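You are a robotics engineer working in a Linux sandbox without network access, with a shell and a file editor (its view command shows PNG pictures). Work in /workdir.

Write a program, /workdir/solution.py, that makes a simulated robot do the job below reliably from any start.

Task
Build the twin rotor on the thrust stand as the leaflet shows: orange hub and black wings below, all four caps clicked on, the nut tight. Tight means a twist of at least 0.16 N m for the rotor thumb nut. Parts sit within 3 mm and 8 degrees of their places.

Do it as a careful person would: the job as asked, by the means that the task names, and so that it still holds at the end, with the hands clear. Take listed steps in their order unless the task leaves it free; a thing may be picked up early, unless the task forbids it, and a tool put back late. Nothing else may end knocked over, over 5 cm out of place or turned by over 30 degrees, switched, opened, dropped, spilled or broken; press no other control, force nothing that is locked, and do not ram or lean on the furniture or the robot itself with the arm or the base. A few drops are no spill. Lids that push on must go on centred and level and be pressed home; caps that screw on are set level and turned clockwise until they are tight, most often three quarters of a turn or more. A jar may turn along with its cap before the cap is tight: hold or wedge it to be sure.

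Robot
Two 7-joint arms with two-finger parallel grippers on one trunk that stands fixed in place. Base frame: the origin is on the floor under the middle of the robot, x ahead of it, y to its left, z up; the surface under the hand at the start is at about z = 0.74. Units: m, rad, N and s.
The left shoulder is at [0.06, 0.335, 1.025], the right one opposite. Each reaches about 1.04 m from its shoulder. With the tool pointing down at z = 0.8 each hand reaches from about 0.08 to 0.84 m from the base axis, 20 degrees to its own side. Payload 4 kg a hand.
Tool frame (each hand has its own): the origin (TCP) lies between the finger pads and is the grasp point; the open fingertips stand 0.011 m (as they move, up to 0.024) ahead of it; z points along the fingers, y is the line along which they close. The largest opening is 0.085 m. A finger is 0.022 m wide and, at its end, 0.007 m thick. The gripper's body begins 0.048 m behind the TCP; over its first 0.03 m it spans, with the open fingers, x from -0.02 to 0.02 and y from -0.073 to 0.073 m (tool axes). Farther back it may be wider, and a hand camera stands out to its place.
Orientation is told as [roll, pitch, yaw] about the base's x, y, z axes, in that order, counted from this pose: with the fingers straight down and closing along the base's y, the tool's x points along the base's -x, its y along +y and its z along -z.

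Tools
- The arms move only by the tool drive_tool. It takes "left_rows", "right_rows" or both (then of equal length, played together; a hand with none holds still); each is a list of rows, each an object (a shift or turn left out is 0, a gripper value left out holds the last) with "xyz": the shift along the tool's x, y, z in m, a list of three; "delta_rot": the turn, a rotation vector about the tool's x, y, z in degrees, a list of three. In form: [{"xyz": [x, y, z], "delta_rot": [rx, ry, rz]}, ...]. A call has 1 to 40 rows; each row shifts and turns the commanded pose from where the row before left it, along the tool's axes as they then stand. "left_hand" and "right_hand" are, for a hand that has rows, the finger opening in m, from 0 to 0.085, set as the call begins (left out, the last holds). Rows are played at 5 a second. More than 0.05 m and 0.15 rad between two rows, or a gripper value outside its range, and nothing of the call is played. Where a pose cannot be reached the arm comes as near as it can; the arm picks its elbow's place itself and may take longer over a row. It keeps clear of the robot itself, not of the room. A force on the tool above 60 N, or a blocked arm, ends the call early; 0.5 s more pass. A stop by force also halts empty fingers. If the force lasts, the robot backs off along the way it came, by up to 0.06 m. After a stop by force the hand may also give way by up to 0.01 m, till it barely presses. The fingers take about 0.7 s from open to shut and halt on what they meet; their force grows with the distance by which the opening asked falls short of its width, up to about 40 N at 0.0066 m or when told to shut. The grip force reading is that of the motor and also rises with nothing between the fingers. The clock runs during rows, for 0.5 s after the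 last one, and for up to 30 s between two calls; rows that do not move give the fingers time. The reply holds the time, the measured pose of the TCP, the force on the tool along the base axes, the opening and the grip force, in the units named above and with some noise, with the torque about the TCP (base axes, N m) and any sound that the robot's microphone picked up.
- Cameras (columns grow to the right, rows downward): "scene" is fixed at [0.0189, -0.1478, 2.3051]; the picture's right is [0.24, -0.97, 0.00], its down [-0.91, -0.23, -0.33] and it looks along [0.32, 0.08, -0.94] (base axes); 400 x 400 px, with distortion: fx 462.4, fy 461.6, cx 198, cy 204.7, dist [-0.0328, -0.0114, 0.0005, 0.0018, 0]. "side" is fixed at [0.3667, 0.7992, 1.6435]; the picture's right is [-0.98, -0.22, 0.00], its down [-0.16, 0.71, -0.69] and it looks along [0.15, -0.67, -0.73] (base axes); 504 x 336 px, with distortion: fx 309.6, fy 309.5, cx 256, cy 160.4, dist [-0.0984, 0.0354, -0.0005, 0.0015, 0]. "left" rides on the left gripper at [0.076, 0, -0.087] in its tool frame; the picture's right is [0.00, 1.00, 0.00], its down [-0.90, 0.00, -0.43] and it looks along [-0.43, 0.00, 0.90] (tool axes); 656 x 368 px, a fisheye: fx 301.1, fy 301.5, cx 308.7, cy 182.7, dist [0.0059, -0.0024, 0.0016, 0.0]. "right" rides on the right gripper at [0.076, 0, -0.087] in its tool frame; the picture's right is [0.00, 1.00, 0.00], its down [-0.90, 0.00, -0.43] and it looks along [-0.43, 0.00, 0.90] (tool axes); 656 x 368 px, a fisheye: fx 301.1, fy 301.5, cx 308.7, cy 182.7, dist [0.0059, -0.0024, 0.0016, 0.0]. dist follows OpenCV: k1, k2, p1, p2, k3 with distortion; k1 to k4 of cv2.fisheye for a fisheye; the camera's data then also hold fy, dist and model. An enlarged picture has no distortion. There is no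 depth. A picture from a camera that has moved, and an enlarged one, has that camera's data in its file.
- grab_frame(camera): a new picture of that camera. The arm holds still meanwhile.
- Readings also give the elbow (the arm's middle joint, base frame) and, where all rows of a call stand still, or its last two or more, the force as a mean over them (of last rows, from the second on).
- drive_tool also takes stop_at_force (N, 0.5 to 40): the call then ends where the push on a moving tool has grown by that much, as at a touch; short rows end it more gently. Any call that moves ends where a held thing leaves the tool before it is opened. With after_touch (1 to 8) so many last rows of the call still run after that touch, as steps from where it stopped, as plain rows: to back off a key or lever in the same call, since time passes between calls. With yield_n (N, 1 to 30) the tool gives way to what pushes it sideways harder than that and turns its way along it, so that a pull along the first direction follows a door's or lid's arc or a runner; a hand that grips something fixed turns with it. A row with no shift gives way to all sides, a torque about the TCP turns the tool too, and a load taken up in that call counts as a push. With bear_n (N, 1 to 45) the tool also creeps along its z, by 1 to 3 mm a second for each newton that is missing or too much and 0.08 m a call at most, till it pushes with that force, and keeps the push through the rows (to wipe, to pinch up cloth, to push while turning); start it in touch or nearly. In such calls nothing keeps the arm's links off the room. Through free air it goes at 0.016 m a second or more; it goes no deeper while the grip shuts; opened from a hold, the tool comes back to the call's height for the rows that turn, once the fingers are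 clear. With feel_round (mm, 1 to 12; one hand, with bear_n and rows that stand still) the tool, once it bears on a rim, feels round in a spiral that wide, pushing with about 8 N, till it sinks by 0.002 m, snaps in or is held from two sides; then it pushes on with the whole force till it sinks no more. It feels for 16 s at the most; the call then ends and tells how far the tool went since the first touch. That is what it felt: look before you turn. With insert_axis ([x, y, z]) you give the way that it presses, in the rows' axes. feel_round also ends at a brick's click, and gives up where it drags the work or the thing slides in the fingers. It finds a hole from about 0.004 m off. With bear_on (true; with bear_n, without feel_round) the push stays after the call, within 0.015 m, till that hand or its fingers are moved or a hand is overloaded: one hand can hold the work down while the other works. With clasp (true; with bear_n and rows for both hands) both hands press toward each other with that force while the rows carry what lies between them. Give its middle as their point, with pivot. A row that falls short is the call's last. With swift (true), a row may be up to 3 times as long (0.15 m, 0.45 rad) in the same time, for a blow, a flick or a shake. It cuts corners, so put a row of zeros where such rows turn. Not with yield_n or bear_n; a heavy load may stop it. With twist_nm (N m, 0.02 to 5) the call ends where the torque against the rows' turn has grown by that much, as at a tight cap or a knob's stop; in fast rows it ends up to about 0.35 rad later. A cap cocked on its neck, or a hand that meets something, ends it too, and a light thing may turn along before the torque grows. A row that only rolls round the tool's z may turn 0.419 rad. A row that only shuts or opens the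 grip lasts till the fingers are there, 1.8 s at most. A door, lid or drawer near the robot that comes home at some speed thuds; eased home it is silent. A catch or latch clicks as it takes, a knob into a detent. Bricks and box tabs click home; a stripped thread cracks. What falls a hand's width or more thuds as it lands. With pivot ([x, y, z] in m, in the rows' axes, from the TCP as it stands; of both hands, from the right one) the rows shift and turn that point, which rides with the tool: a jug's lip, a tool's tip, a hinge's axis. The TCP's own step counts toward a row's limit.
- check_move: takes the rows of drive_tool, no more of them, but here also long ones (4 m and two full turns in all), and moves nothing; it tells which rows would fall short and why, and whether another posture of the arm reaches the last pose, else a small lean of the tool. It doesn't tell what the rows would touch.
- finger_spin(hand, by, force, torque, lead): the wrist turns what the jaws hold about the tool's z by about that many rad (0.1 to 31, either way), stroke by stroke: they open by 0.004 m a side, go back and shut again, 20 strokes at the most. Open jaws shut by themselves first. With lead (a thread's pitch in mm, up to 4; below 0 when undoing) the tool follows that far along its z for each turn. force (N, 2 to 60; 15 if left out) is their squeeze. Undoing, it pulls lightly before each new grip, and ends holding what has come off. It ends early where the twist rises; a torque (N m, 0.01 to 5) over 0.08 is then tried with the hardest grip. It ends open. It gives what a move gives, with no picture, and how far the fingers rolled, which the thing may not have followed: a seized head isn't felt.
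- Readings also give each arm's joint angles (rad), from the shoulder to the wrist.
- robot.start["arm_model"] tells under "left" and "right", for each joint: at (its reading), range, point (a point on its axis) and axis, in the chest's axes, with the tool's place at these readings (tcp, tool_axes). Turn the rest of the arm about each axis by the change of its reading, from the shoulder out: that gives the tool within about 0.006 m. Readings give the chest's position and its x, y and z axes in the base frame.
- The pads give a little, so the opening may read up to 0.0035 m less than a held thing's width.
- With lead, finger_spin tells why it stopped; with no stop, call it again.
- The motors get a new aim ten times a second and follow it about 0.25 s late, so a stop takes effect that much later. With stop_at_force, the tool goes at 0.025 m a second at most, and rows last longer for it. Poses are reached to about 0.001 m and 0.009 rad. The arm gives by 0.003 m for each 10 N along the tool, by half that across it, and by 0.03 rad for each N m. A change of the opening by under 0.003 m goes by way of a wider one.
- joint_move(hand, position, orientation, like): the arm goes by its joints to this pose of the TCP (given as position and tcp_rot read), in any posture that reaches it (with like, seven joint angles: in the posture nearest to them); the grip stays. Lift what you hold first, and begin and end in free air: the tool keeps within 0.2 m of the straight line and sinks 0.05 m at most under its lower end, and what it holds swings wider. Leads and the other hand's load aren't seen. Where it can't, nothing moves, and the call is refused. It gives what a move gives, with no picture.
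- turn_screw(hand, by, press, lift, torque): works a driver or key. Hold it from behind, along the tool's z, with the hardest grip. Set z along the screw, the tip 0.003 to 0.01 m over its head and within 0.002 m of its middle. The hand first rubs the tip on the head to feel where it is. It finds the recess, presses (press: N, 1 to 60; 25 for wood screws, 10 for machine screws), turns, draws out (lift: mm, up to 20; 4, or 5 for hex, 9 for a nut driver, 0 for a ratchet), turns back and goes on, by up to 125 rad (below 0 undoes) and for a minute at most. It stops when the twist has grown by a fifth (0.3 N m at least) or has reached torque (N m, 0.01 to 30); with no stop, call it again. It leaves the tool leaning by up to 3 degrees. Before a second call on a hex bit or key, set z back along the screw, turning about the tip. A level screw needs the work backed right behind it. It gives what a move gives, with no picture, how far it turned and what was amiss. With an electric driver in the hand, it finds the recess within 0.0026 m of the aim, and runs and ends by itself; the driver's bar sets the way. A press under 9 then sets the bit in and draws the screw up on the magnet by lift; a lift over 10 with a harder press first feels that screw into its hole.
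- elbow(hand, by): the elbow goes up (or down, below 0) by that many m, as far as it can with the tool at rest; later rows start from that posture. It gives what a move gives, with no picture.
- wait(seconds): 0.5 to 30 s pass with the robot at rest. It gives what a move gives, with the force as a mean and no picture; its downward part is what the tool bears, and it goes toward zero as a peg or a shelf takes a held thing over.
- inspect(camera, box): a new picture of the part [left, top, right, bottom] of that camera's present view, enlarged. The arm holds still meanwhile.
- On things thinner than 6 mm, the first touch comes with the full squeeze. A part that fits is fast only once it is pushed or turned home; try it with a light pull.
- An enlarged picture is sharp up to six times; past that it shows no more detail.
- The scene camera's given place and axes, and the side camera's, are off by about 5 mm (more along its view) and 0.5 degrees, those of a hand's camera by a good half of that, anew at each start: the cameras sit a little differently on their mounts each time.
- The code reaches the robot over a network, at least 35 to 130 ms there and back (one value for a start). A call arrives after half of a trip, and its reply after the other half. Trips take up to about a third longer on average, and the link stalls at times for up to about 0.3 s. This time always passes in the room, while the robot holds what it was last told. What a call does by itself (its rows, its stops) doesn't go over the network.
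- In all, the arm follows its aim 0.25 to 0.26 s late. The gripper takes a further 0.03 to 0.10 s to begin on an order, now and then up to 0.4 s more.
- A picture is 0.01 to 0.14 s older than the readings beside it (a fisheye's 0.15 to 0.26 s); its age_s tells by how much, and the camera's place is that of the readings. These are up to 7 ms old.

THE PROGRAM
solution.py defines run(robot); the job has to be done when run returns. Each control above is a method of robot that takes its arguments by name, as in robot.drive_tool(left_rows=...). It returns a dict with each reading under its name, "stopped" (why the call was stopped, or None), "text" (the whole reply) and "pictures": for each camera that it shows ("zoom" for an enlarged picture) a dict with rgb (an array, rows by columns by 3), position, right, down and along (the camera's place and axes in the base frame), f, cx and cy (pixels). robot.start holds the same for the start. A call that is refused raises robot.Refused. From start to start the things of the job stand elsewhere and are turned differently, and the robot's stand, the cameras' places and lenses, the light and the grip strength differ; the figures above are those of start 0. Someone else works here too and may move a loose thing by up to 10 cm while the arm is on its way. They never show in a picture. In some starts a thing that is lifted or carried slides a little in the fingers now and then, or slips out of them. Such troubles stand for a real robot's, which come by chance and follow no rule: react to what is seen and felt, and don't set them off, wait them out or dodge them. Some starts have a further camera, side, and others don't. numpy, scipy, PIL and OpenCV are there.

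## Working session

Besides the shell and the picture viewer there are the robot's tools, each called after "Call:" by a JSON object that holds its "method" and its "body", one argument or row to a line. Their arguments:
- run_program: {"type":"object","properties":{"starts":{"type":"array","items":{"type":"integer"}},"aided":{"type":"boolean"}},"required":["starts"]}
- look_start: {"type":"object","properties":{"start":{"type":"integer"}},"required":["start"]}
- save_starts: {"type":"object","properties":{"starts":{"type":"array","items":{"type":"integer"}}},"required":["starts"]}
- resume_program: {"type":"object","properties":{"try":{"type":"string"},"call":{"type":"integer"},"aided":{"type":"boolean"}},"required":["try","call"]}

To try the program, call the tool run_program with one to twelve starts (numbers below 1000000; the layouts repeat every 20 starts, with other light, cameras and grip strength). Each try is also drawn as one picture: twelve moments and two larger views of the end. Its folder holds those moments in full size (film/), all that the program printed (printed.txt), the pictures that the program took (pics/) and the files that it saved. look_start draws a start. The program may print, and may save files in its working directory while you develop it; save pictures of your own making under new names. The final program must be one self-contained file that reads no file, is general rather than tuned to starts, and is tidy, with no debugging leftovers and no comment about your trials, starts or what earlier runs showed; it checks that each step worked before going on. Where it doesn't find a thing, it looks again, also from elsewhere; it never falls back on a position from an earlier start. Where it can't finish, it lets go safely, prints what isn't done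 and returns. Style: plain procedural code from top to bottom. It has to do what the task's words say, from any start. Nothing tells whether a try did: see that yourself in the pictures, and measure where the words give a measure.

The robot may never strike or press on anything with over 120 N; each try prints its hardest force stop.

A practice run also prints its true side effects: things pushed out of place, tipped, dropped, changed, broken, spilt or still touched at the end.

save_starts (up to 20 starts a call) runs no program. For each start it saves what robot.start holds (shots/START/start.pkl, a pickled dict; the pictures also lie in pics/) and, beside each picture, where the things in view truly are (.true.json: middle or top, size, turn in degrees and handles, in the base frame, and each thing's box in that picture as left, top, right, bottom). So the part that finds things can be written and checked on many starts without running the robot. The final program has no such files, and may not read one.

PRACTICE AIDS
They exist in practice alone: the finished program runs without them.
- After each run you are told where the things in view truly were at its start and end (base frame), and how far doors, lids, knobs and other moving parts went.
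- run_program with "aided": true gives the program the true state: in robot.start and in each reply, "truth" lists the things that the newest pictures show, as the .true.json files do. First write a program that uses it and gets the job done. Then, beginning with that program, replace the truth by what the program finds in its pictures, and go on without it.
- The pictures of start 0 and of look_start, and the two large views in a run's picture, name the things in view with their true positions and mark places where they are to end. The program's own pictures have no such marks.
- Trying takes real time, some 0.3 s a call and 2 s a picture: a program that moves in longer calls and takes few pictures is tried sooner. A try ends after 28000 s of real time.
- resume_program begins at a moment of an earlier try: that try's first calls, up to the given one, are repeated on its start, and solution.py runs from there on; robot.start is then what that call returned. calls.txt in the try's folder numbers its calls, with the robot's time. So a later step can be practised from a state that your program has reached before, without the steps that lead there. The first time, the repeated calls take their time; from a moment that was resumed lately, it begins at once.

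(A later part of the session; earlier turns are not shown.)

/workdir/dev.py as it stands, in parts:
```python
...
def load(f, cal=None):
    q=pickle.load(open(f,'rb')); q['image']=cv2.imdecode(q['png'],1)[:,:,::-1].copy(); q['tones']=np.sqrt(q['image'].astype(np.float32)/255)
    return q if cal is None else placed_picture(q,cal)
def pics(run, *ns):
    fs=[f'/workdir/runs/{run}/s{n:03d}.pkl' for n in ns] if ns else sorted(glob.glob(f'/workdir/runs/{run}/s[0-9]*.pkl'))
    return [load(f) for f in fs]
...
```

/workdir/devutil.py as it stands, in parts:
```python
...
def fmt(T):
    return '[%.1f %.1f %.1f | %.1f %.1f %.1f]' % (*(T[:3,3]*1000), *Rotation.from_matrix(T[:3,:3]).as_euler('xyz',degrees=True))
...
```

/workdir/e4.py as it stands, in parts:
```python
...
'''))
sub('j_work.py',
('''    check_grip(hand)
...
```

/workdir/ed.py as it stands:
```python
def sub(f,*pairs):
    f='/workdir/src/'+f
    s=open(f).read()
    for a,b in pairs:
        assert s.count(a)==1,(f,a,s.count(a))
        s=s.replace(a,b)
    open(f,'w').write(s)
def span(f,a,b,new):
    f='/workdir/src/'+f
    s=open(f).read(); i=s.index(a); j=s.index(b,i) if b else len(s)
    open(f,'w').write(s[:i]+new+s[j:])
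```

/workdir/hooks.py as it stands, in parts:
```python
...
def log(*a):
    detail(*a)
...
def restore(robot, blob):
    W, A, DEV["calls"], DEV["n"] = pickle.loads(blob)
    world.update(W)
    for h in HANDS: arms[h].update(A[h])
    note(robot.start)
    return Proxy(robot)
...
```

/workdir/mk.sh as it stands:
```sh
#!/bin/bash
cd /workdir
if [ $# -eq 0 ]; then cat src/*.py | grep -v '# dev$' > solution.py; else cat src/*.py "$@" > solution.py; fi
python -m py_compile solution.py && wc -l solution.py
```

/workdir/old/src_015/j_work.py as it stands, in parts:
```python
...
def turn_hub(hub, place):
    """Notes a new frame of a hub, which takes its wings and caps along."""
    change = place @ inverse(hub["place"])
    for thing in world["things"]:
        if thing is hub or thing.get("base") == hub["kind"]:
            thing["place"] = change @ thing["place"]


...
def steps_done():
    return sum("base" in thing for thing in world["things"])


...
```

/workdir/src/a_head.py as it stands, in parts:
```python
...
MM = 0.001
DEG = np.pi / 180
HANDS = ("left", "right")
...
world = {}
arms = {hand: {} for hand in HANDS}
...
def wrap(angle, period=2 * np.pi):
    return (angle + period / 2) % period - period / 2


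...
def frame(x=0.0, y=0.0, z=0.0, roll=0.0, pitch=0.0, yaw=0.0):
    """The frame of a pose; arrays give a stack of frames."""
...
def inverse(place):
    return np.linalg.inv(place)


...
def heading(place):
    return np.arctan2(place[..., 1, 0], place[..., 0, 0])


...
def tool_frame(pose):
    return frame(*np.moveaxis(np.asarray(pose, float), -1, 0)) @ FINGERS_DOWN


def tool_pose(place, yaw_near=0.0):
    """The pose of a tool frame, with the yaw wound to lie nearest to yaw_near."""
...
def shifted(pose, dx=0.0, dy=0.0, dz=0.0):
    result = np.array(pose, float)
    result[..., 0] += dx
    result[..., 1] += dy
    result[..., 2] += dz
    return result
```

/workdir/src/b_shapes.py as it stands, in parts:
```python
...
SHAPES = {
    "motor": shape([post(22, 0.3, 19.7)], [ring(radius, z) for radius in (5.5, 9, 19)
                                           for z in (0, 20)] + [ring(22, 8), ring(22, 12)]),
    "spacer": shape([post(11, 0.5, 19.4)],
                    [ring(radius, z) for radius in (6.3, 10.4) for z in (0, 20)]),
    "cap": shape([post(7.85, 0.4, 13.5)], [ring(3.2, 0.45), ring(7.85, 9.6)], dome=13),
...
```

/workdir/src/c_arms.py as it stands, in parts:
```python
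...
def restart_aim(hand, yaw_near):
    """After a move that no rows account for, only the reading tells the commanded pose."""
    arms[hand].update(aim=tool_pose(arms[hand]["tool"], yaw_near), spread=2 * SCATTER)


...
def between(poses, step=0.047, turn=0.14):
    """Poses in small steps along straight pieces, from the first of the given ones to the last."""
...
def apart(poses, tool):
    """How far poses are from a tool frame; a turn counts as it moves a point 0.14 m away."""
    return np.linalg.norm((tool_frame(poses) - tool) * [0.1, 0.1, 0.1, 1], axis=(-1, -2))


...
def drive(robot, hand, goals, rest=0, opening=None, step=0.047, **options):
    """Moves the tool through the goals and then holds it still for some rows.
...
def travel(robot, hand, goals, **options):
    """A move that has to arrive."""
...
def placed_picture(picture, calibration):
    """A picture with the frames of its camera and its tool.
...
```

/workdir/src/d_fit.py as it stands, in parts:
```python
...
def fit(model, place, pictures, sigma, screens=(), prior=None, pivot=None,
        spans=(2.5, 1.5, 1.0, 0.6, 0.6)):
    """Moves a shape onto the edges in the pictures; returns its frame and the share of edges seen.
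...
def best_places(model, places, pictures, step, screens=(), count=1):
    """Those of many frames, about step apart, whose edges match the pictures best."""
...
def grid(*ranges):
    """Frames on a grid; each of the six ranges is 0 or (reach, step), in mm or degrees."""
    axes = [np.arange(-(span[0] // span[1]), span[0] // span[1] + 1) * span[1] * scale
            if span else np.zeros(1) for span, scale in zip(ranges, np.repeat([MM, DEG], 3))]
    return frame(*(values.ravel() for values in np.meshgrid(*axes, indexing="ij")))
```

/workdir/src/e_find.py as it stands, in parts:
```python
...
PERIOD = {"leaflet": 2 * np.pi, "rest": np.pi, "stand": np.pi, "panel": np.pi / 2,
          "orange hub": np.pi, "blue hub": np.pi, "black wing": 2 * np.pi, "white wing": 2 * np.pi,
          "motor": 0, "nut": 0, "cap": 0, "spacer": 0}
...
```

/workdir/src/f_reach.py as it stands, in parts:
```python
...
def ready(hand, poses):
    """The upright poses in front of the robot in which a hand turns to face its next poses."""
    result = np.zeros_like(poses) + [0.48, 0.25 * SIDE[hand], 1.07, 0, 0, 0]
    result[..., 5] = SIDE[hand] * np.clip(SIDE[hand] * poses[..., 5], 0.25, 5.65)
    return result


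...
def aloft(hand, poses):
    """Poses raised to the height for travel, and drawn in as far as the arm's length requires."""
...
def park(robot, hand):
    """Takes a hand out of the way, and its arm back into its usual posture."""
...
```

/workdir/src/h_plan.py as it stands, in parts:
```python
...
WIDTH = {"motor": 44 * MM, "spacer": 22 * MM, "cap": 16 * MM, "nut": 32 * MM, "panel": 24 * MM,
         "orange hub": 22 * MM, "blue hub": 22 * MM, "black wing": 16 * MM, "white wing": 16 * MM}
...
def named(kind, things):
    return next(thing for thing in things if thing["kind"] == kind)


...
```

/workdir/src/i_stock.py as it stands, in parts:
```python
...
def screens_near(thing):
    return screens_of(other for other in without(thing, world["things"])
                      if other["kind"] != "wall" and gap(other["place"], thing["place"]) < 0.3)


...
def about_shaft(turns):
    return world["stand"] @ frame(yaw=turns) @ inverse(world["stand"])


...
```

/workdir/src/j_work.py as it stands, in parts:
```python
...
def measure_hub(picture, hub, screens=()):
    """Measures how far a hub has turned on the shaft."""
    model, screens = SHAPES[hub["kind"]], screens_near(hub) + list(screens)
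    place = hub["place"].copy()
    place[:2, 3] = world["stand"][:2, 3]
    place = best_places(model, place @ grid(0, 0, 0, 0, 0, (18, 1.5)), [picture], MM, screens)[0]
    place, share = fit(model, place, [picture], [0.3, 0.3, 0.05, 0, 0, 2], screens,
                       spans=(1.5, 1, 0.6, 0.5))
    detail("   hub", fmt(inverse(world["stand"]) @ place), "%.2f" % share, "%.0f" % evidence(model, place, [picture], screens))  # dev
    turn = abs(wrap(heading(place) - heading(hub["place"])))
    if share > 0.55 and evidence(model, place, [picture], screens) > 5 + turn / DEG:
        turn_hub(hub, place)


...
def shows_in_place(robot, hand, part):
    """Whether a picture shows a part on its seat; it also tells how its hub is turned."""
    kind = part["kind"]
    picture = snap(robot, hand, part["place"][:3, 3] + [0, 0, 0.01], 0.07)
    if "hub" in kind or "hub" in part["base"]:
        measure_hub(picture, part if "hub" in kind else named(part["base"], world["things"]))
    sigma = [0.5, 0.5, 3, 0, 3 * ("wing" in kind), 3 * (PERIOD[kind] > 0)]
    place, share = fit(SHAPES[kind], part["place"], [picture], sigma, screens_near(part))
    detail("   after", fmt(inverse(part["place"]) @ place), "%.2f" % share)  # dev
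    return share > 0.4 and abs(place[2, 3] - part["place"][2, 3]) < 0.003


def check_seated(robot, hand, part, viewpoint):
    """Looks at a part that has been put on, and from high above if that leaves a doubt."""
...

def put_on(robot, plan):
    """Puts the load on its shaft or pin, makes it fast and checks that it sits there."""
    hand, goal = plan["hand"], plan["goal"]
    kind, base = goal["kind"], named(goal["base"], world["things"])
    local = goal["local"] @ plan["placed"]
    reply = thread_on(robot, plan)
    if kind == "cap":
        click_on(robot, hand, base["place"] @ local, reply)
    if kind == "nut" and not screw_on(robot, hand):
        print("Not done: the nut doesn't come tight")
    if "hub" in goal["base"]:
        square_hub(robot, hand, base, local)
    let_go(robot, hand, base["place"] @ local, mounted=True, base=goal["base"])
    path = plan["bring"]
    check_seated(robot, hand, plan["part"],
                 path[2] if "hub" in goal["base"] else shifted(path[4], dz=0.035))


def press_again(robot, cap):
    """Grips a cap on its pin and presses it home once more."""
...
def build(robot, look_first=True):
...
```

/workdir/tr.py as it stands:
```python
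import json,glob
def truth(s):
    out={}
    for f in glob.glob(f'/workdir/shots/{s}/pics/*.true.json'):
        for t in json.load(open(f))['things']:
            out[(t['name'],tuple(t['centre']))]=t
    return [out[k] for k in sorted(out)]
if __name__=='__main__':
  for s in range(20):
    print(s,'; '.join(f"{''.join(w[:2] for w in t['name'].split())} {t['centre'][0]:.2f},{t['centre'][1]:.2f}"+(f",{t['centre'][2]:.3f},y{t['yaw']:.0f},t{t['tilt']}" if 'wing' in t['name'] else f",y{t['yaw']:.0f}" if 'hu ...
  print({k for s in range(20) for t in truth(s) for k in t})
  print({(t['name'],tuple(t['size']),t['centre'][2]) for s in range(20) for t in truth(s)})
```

```bash
cd /workdir && cat devutil.py | head -40; cat > q5.py <<'EOF'
from dev import *
for run,ns in (('036_start53',(157,159,160)),('034_start47',(84,96,120,132,144,146,147)),('032_start28',None),('033_start40',None)):
    W,A,_,_=pickle.load(open(f'runs/{run}/state14.pkl','rb')); world.clear(); world.update(W)
    for h in HANDS: arms[h].update(A[h])
    n0=pickle.load(open(f'runs/{run}/state14.pkl','rb'))[3]
    panel=named('panel',world['things'])
    for n in ns or (n0,n0+2,n0+3):
        p=pics(run,n)[0]; p=placed_picture(p,arms[p['hand']]['calibration'])
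        g=best_places(SHAPES['panel'],panel['place']@grid(0,0,0,0,0,(18,1.5)),[p],MM,screens_near(panel))[0]
        pl,sh=fit(SHAPES['panel'],g,[p],[0.5,0.5,3,0,0,3],screens_near(panel))
        print(run,n,fmt(inverse(panel['place'])@pl),'%.2f'%sh)
EOF
python q5.py; awk '/^(569|570|571|572|573) /{p=1} /^574 /{p=0} p' runs/036_start53/replies.txt | grep -v "chest\|joint\|elbow\|right_" | cut -c1-200
```

```text
def overlay(model, place, picture, screens=(), colour=(0,255,0), im=None):
    im = picture['image'].copy() if im is None else im
    pts, _ = visible_edges(model, place, picture, screens)
    for u, v in pixels(picture, carried(place, pts)):
        cv2.circle(im, (int(round(u*16)), int(round(v*16))), 14, colour, -1, cv2.LINE_AA, 4)
    return im
def show(ims, cols=None, size=None, name='/workdir/mont.png'):
    if size: ims=[cv2.resize(i,None,fx=size/max(i.shape[:2]),fy=size/max(i.shape[:2]),interpolation=cv2.INTER_AREA) for i in ims]
    cols=cols or len(ims); H=max(i.shape[0] for i in ims); W=max(i.shape[1] for i in ims)
    ims=[np.pad(i,((0,H-i.shape[0]),(0,W-i.shape[1]),(0,0))) for i in ims]
    while len(ims)%cols: ims.append(ims[0]*0)
    cv2.imwrite(name,np.vstack([np.hstack(ims[i:i+cols]) for i in range(0,len(ims),cols)])[:,:,::-1])
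def fmt(T):
    return '[%.1f %.1f %.1f | %.1f %.1f %.1f]' % (*(T[:3,3]*1000), *Rotation.from_matrix(T[:3,:3]).as_euler('xyz',degrees=True))
def topview(things, title=''):
    S=things[0]['place']; im=np.full((420,620,3),150,np.uint8)
    COL={'motor':(120,60,0),'cap':(255,0,0),'nut':(255,220,0),'panel':(100,30,30),'orange hub':(255,120,0),'blue hub':(0,0,255),'black wing':(0,0,0),'white wing':(255,255,255),'spacer':(0,200,200),'rest':(200,160,90),'stand':(70,70,70),'leaflet':(230,230,200)}
    for t in sorted(things,key=lambda t:t['kind'] not in FURNITURE):
        if t['kind']=='wall': continue
        for so in SHAPES[t['kind']]['bulk']:
            p=carried(t['place'],skin([so],.004))-S[:3,3]
            uv=np.c_[310-p[:,1]*520,230-p[:,0]*650*.8]
            cv2.fillConvexPoly(im,cv2.convexHull((uv*16).astype(np.int32)),COL[t['kind']],cv2.LINE_AA,4)
    cv2.putText(im,title,(5,20),0,.6,(0,0,0),2)
    return im
036_start53 157 [-0.6 0.2 -1.5 | 0.0 0.0 -7.2] 0.91
036_start53 159 [-0.1 -0.7 -1.5 | -0.0 -0.0 -6.7] 0.67
036_start53 160 [-0.1 -0.7 -1.7 | -0.0 0.0 -7.0] 0.73
034_start47 84 [0.0 0.0 -1.4 | -0.0 0.0 0.1] 0.84
034_start47 96 [0.0 0.0 0.0 | 0.0 0.0 -18.0] 0.00
034_start47 120 [0.0 0.0 0.0 | 0.0 0.0 -18.0] 0.00
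034_start47 132 [0.0 0.0 0.0 | 0.0 0.0 -18.0] 0.00
034_start47 144 [0.0 0.0 0.0 | 0.0 0.0 -18.0] 0.00
034_start47 146 [0.5 -0.1 -0.5 | 0.0 0.0 -5.3] 0.58
034_start47 147 [0.4 -0.4 -0.8 | 0.0 0.0 -5.3] 0.71
032_start28 130 [0.3 0.2 -1.0 | -0.0 -0.0 -2.6] 0.95
032_start28 132 [0.3 0.4 -1.0 | -0.0 0.0 -2.5] 0.72
032_start28 133 [0.2 0.4 -1.1 | -0.0 0.0 -2.4] 0.80
033_start40 85 [0.0 0.3 -1.1 | 0.0 0.0 1.4] 0.83
033_start40 87 [0.3 0.2 0.2 | 0.0 0.0 0.2] 0.64
033_start40 88 [0.3 0.5 -0.7 | -0.0 -0.0 1.5] 0.70
569 drive_tool {'left_rows': 32, 'stop_at_force': 10}
t: 1353.9
left_position: [0.4538, 0.02, 0.9353]
left_tcp_rot: [0.002, -0.003, 3.133]
left_ft_force: [-2.7, 1.6, 1.9]
left_torque: [0.03, 0.08, 0.03]
left_width: 0.024
left_grip_force: 41.5
570 drive_tool {'left_rows': 3, 'left_hand': 0.032}
t: 1355.3
left_position: [0.4548, 0.0208, 0.935]
left_tcp_rot: [0.002, -0.003, 3.133]
left_ft_force: [0.3, 0.4, -0.7]
left_mean force: [-0.36, -0.11, 0.16]
left_torque: [0.04, -0.01, 0.03]
left_width: 0.0315
left_grip_force: 0.0
571 drive_tool {'left_rows': 8}
t: 1357.5
left_position: [0.4546, 0.0201, 0.9747]
left_tcp_rot: [0.002, -0.003, 3.133]
left_ft_force: [-0.2, 0.3, 0.3]
left_mean force: [0.21, -0.06, 0.03]
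left_torque: [0.0, -0.02, -0.01]
left_width: 0.0315
left_grip_force: 0.0
572 inspect {'camera': 'left', 'box': [186, 72, 431, 317]}
2.35 times; it has an f, cx and cy of its own
573 drive_tool {'left_rows': 7}
t: 1359.6
left_position: [0.48, 0.2509, 1.0708]
left_tcp_rot: [0.003, 0.0, -3.141]
left_ft_force: [0.0, -0.4, -0.3]
left_torque: [-0.03, 0.0, 0.0]
left_width: 0.0315
left_grip_force: 0.1
```

```bash
cd /workdir && cat > e5.py <<'EOF'
from ed import *
sub('j_work.py',
('''    """Measures how far a hub has turned on the shaft."""''','''    """Measures how far a hub, or the panel, has turned on the shaft."""'''),
('''    """Whether a picture shows a part on its seat; it also tells how its hub is turned."""''',
 '''    """Whether a picture shows a part on its seat; it also tells how it or its hub is turned."""'''),
('''    if "hub" in kind or "hub" in part["base"]:
        measure_hub(picture, part if "hub" in kind else named(part["base"], world["things"]))
''','''    if "hub" in part["base"]:
        measure_hub(picture, named(part["base"], world["things"]))
    elif PERIOD[kind]:
        measure_hub(picture, part)
'''),
('''def put_on(robot, plan):''','''def square_panel(robot, hand, panel, grip, viewpoint):
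    """Grips the panel again and turns it back, if it has spun on the shaft as it was let go."""
    for _ in range(3):
        turn = wrap(heading(world["stand"]) - heading(panel["place"]), PERIOD["panel"])
        if abs(turn) < 4 * DEG or apart(viewpoint, arms[hand]["tool"]) > 0.01:
            return
        log("   square panel by %.1f" % (turn / DEG))  # dev
        turned = tool_pose(about_shaft(turn) @ tool_frame(grip), grip[5])
        travel(robot, hand, [grip], rest=1, step=0.005, stop_at_force=7)
        drive(robot, hand, [], rest=3, opening=0.0)
        drive(robot, hand, [shifted(grip, dz=0.002), shifted(turned, dz=0.002), turned], rest=2)
        drive(robot, hand, [], rest=3, opening=WIDTH["panel"] + 0.008)
        turn_hub(panel, panel["place"] @ frame(yaw=turn))
        check_seated(robot, hand, panel, viewpoint)


def put_on(robot, plan):'''),
('''    path = plan["bring"]
    check_seated(robot, hand, plan["part"],
                 path[2] if "hub" in goal["base"] else shifted(path[4], dz=0.035))
''','''    path = plan["bring"]
    viewpoint = path[2] if "hub" in goal["base"] else shifted(path[4], dz=0.035)
    check_seated(robot, hand, plan["part"], viewpoint)
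    if kind == "panel":
        square_panel(robot, hand, plan["part"], path[4], viewpoint)
'''))
EOF
python e5.py; cat > q6.py <<'EOF'
from dev import *
detail=lambda *a: print('   ',*a,end=' ')
for d in sorted(glob.glob('runs/03[2346]_*/state14.pkl')):
    run=d.split('/')[1]
    W,A,_,n=pickle.load(open(d,'rb')); world.clear(); world.update(W)
    for h in HANDS: arms[h].update(A[h])
    panel=named('panel',world['things']); p=pics(run,n)[0]; p=placed_picture(p,arms[p['hand']]['calibration'])
    snap=lambda *a:p
    print(run,end=''); ok=shows_in_place(None,p['hand'],panel); print(ok)
EOF
python q6.py
cat > r3.py <<'EOF'


def run(robot):
    robot = restore(robot, open("/workdir/runs/036_start53/state14.pkl", "rb").read())
    restart_aim("left", 3.13)
    viewpoint = arms["left"]["aim"]
    arms["left"]["way"] = between([ready("left", viewpoint), aloft("left", viewpoint), viewpoint, shifted(viewpoint, dz=-0.035)], 0.012)
    panel = named("panel", world["things"])
    check_seated(robot, "left", panel, viewpoint)
    square_panel(robot, "left", panel, shifted(viewpoint, dz=-0.035), viewpoint)
    park(robot, "left")
    build(robot, False)
    print("steps %d" % steps_done())
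EOF
./mk.sh hooks.py r3.py
```

```text
032_start242421 solution.pyTraceback (most recent call last):
  File "/workdir/q6.py", line 9, in <module>
    print(run,end=''); ok=shows_in_place(None,p['hand'],panel); print(ok)
                          ~~~~~~~~~~~~~~^^^^^^^^^^^^^^^^^^^^^^
  File "/workdir/src/j_work.py", line 358, in shows_in_place
    picture = snap(robot, hand, part["place"][:3, 3] + [0, 0, 0.01], 0.07)
  File "/workdir/src/c_arms.py", line 115, in snap
    zoom = robot.inspect(camera=hand, box=box)["pictures"]["zoom"]
           ^^^^^^^^^^^^^
AttributeError: 'NoneType' object has no attribute 'inspect'
```

Call:
{"method": "resume_program", "body": {
  "try": "036_start53",
  "call": 571
}}

```text
start 53: the program ran to its end; ended at 1617 s after 34 calls; force stops 0; side effects: none; picture: runs/037_start53/film.png
truly, at the start (base frame, m): ring motor middle [0.381, -0.219, 0.75], turned 12.0 degrees; orange rotor hub middle [0.273, 0.094, 0.757], turned 112.0 degrees; black rotor wing middle [0.385, 0.219, 0.751], turned 109.0 degrees; black rotor wing middle [0.563, 0.377, 0.744], turned 82.0 degrees; spacer sleeve middle [0.277, 0.275, 0.75], turned 166.0 degrees; ring motor middle [0.357, 0.043, 0.75], turned 146.0 degrees; blue rotor hub middle [0.46, -0.316, 0.757], turned 1.0 degrees; white rotor wing middle [0.68, -0.301, 0.746], turned -89.0 degrees; white rotor wing middle [0.579, -0.238, 0.751], turned -83.0 degrees; solar panel middle [0.676, 0.05, 0.748], turned 106.0 degrees; pin cap middle [0.631, 0.211, 0.747], turned 28.0 degrees; pin cap middle [0.291, 0.345, 0.747], turned 29.0 degrees; pin cap middle [0.346, 0.099, 0.747], turned -84.0 degrees; pin cap middle [0.587, -0.031, 0.747], turned 143.0 degrees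; rotor thumb nut middle [0.469, -0.082, 0.748], turned -136.0 degrees; wing rest middle [0.609, -0.219, 0.745], turned -83.0 degrees
truly, at the end (base frame, m): ring motor middle [0.455, 0.02, 0.864], turned 29.0 degrees; orange rotor hub middle [0.455, 0.02, 0.817], turned 89.0 degrees; black rotor wing middle [0.455, -0.08, 0.811], turned -89.0 degrees; black rotor wing middle [0.455, 0.121, 0.811], turned 91.0 degrees; spacer sleeve middle [0.455, 0.02, 0.844], turned 166.0 degrees; ring motor middle [0.455, 0.02, 0.79], turned 124.0 degrees; blue rotor hub middle [0.455, 0.02, 0.891], turned 0.0 degrees; white rotor wing middle [0.355, 0.019, 0.885], turned -179.0 degrees; white rotor wing middle [0.556, 0.021, 0.885], turned 1.0 degrees; solar panel middle [0.455, 0.02, 0.916], turned 90.0 degrees; pin cap middle [0.485, 0.02, 0.899], turned 30.0 degrees; pin cap middle [0.425, 0.02, 0.899], turned -137.0 degrees; pin cap middle [0.454, -0.01, 0.825], turned -85.0 degrees; pin cap middle [0.455, 0.05, 0.825], turned 143.0 degrees; rotor thumb nut middle [0.455, 0.02, 0.933], turned -106.0 degrees; wing rest middle [0.417, 0.257, 0.745], turned 117.0 degrees
steps 15
```

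```bash
cd /workdir && sed -i "s/^from dev import \*/exec(open('dev.py').read())/" q6.py && python q6.py | cut -c1-110; grep -n "square panel\|   hub\|after" runs/037_start53/detail.txt | cut -c1-140
```

```text
032_start24       hub [-0.0 -0.3 168.0 | -0.0 0.0 -179.9] 0.73 77        after [0.1 0.2 -1.3 | -0.0 0.0 -0.0] 
032_start28       hub [-0.2 -0.2 168.0 | -0.0 -0.0 177.5] 0.72 76        after [0.1 0.0 -1.0 | -0.0 -0.0 -0.1]
032_start36       hub [0.2 -0.3 168.0 | -0.0 0.0 180.0] 0.74 83        after [0.1 0.1 -1.0 | -0.0 -0.0 -0.1] 0
032_start37       hub [0.1 0.0 168.0 | 0.0 -0.0 179.6] 0.73 70        after [0.2 0.0 -1.0 | 0.0 -0.0 0.3] 0.89
032_start38       hub [0.5 0.1 168.0 | 0.0 -0.0 179.9] 0.72 73        after [0.0 -0.1 -1.3 | -0.0 0.0 0.0] 0.8
032_start43       hub [0.6 -0.0 168.0 | -0.0 -0.0 -179.6] 0.72 67        after [-0.0 0.2 -1.1 | -0.0 0.0 0.0] 
032_start56       hub [0.1 -0.3 168.0 | -0.0 -0.0 -179.6] 0.73 77        after [-0.2 0.3 -1.2 | -0.0 -0.0 0.1]
033_start40       hub [-0.0 -0.4 168.0 | -0.0 -0.0 -178.6] 0.78 75        after [0.0 -0.0 -1.1 | 0.0 0.0 0.0] 
033_start42       hub [0.0 -0.1 168.0 | 0.0 0.0 -179.9] 0.72 73        after [0.1 -0.0 -1.4 | -0.0 0.0 0.0] 0.
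033_start46       hub [0.5 0.0 168.0 | -0.0 -0.0 -179.7] 0.71 74        after [-0.0 0.0 -1.1 | 0.0 -0.0 -0.1] 
033_start48       hub [0.2 0.1 168.0 | 0.0 -0.0 179.4] 0.75 61        after [0.1 -0.1 -1.6 | 0.0 -0.0 0.1] 0.9
033_start49       hub [-0.1 -0.1 168.0 | -0.0 -0.0 0.0] 0.76 70        after [-0.6 -0.0 -1.0 | 0.0 -0.0 0.4] 0
033_start51       hub [0.0 0.2 168.0 | 0.0 -0.0 179.9] 0.76 83        after [0.0 -0.1 -1.0 | -0.0 0.0 0.0] 0.8
033_start57       hub [-0.1 0.2 168.0 | 0.0 -0.0 -179.9] 0.72 84        after [0.1 -0.1 -0.8 | 0.0 -0.0 -0.1] 
034_start41       hub [0.4 0.2 168.0 | 0.0 0.0 179.8] 0.85 99        after [-0.0 -0.1 -0.4 | -0.0 0.0 -0.1] 0.
034_start44       hub [0.4 0.1 168.0 | -0.0 0.0 -180.0] 0.65 68        after [0.1 0.0 -1.5 | 0.0 0.0 -0.1] 0.8
034_start47       hub [0.0 -0.1 168.0 | 0.0 0.0 -179.9] 0.68 65        after [0.1 -0.0 -1.4 | -0.0 0.0 0.0] 0.
034_start50       hub [0.1 -0.1 168.0 | 0.0 0.0 -179.7] 0.78 87        after [0.1 0.1 -0.8 | 0.0 0.0 -0.0] 0.7
034_start52       hub [0.2 0.1 168.0 | -0.0 0.0 0.1] 0.80 85        after [-0.4 0.0 -0.8 | -0.0 0.0 -0.3] 0.88
034_start54       hub [-0.0 0.4 168.0 | -0.0 -0.0 -0.1] 0.80 91        after [-0.3 0.0 -0.5 | -0.0 0.0 -0.1] 0
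034_start65       hub [0.3 -0.2 168.0 | -0.0 -0.0 -179.9] 0.69 71        after [0.0 0.1 -1.2 | -0.0 0.0 -0.1] 
034_start69       hub [0.2 0.4 168.0 | 0.0 -0.0 0.0] 0.81 76        after [-0.5 0.2 -1.2 | -0.0 -0.0 -0.7] 0.8
036_start53       hub [0.1 0.1 168.0 | -0.0 -0.0 -7.4] 0.73 75        after [-0.6 0.1 -1.4 | 0.0 0.0 0.1] 0.90
036_start55       hub [0.2 0.1 168.0 | 0.0 -0.0 179.8] 0.66 71        after [0.1 -0.1 -1.2 | 0.0 0.0 -0.0] 0.8
036_start58       hub [0.6 -0.1 168.0 | -0.0 0.0 -179.8] 0.67 70        after [0.1 0.0 -1.5 | -0.0 0.0 -0.0] 0
036_start59       hub [-0.1 -0.3 168.0 | -0.0 -0.0 179.9] 0.91 99        after [-0.1 0.1 -0.7 | -0.0 -0.0 -0.0
036_start61       hub [0.3 -0.1 168.0 | -0.0 0.0 -179.9] 0.71 94        after [0.0 -0.0 -0.8 | -0.0 0.0 0.0] 0
036_start62       hub [0.2 0.1 168.0 | 0.0 -0.0 179.8] 0.74 82        after [0.0 -0.1 -1.2 | 0.0 0.0 0.0] 0.83
036_start63       hub [0.0 -0.1 168.0 | -0.0 -0.0 -0.2] 0.64 69        after [-0.4 0.1 -1.9 | 0.0 -0.0 0.0] 0.
036_start67       hub [0.3 -0.1 168.0 | -0.0 0.0 -179.8] 0.64 73        after [0.1 0.0 -1.5 | -0.0 0.0 0.0] 0.
1:[1359/2364 c577 #158]    hub [-0.2 -0.0 168.0 | 0.0 -0.0 -6.9] 0.75 71
2:[1359/2364 c577 #158]    after [-0.4 0.1 -1.6 | 0.0 0.0 -0.1] 0.91
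3:[1359/2364 c577 #158]    square panel by 6.9
4:[1369/2388 c583 #159]    hub [-0.2 0.2 168.0 | 0.0 -0.0 0.0] 0.77 71
5:[1369/2388 c583 #159]    after [-0.4 0.2 -1.5 | 0.0 -0.0 -0.1] 0.91
20:[1607/2856 c604 #162]    after [-0.3 -0.1 0.9 | 0.0 -0.0 -0.0] 0.97
```

```bash
cd /workdir && ./mk.sh && grep -n "log(\|detail(\|DEV\|checkpoint\|innovation\|fmt(\|describe(\|pickle\|open(" solution.py; awk 'length>100{print FILENAME": "FNR}' solution.py; python -m pyflakes solution.py 2>&1 | head; grep -n "#" solution.py | grep -v "\-\-\-\-" | cut -c1-140; grep -n "print(" solution.py
```

```text
2310 solution.py
1113:    grey = np.log(sample(picture["image"].mean(2).astype(np.float32), spots) + 10)
python3.13: No module named pyflakes
263:# The covariance of the tool's place and turn about the commanded ones.
573:# What each thing looks like from above: patches of points with their colour.
604:# The turn after which a thing looks the same again; 0 for round things.
773:# The angles (degrees) by which a part can have tipped over and still lie at rest.
777:# The colour that marks a part however it lies; a wing is found by its looks either way up.
1197:# How far above a part's foot the fingertips end.
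1200:# Grips on a wing's root: cost, the hand's lean toward the tip and to the side (degrees), and the
1201:# place of the pads' lowest corner (mm). Only the first group clears the walls of a hub.
1379:# Each step: the part, what it goes on, and its seat in the frame of that.
1530:# Two rounds of viewpoints for the left hand, mirrored for the right: x, y, pitch and yaw (degrees).
1856:# Sideways shifts (mm) with which a part is tried again where it doesn't go on.
1858:# How far above its seat the nut comes to rest on the thread, and the thread's pitch (mm).
1860:# The opening of fingers astride a blade, and the angle that they swing before they touch it.
2136:        print("Not done: the nut doesn't come tight")
2169:    print(f"Not checked: a cap on the {hub['kind']} is out of reach")
2284:            print(f"{STEPS[index][0]}: {setback}")
2301:            print(f"clearing the hands: {setback}")
2303:        print("Not done: a cap may have come loose")
2305:        print("Not done:", ", ".join(kind for kind, _, _ in STEPS[steps_done():]))grep: warning: stray \ before -
grep: warning: stray \ before -
grep: warning: stray \ before -
```

```bash
cd /workdir && wc -l solution.py && grep -n "open(\|pickle\|truth" solution.py | head; md5sum solution.py
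```

```text
2310 solution.py
f954635834626f5df0f62dbca59a8af8  solution.py
```

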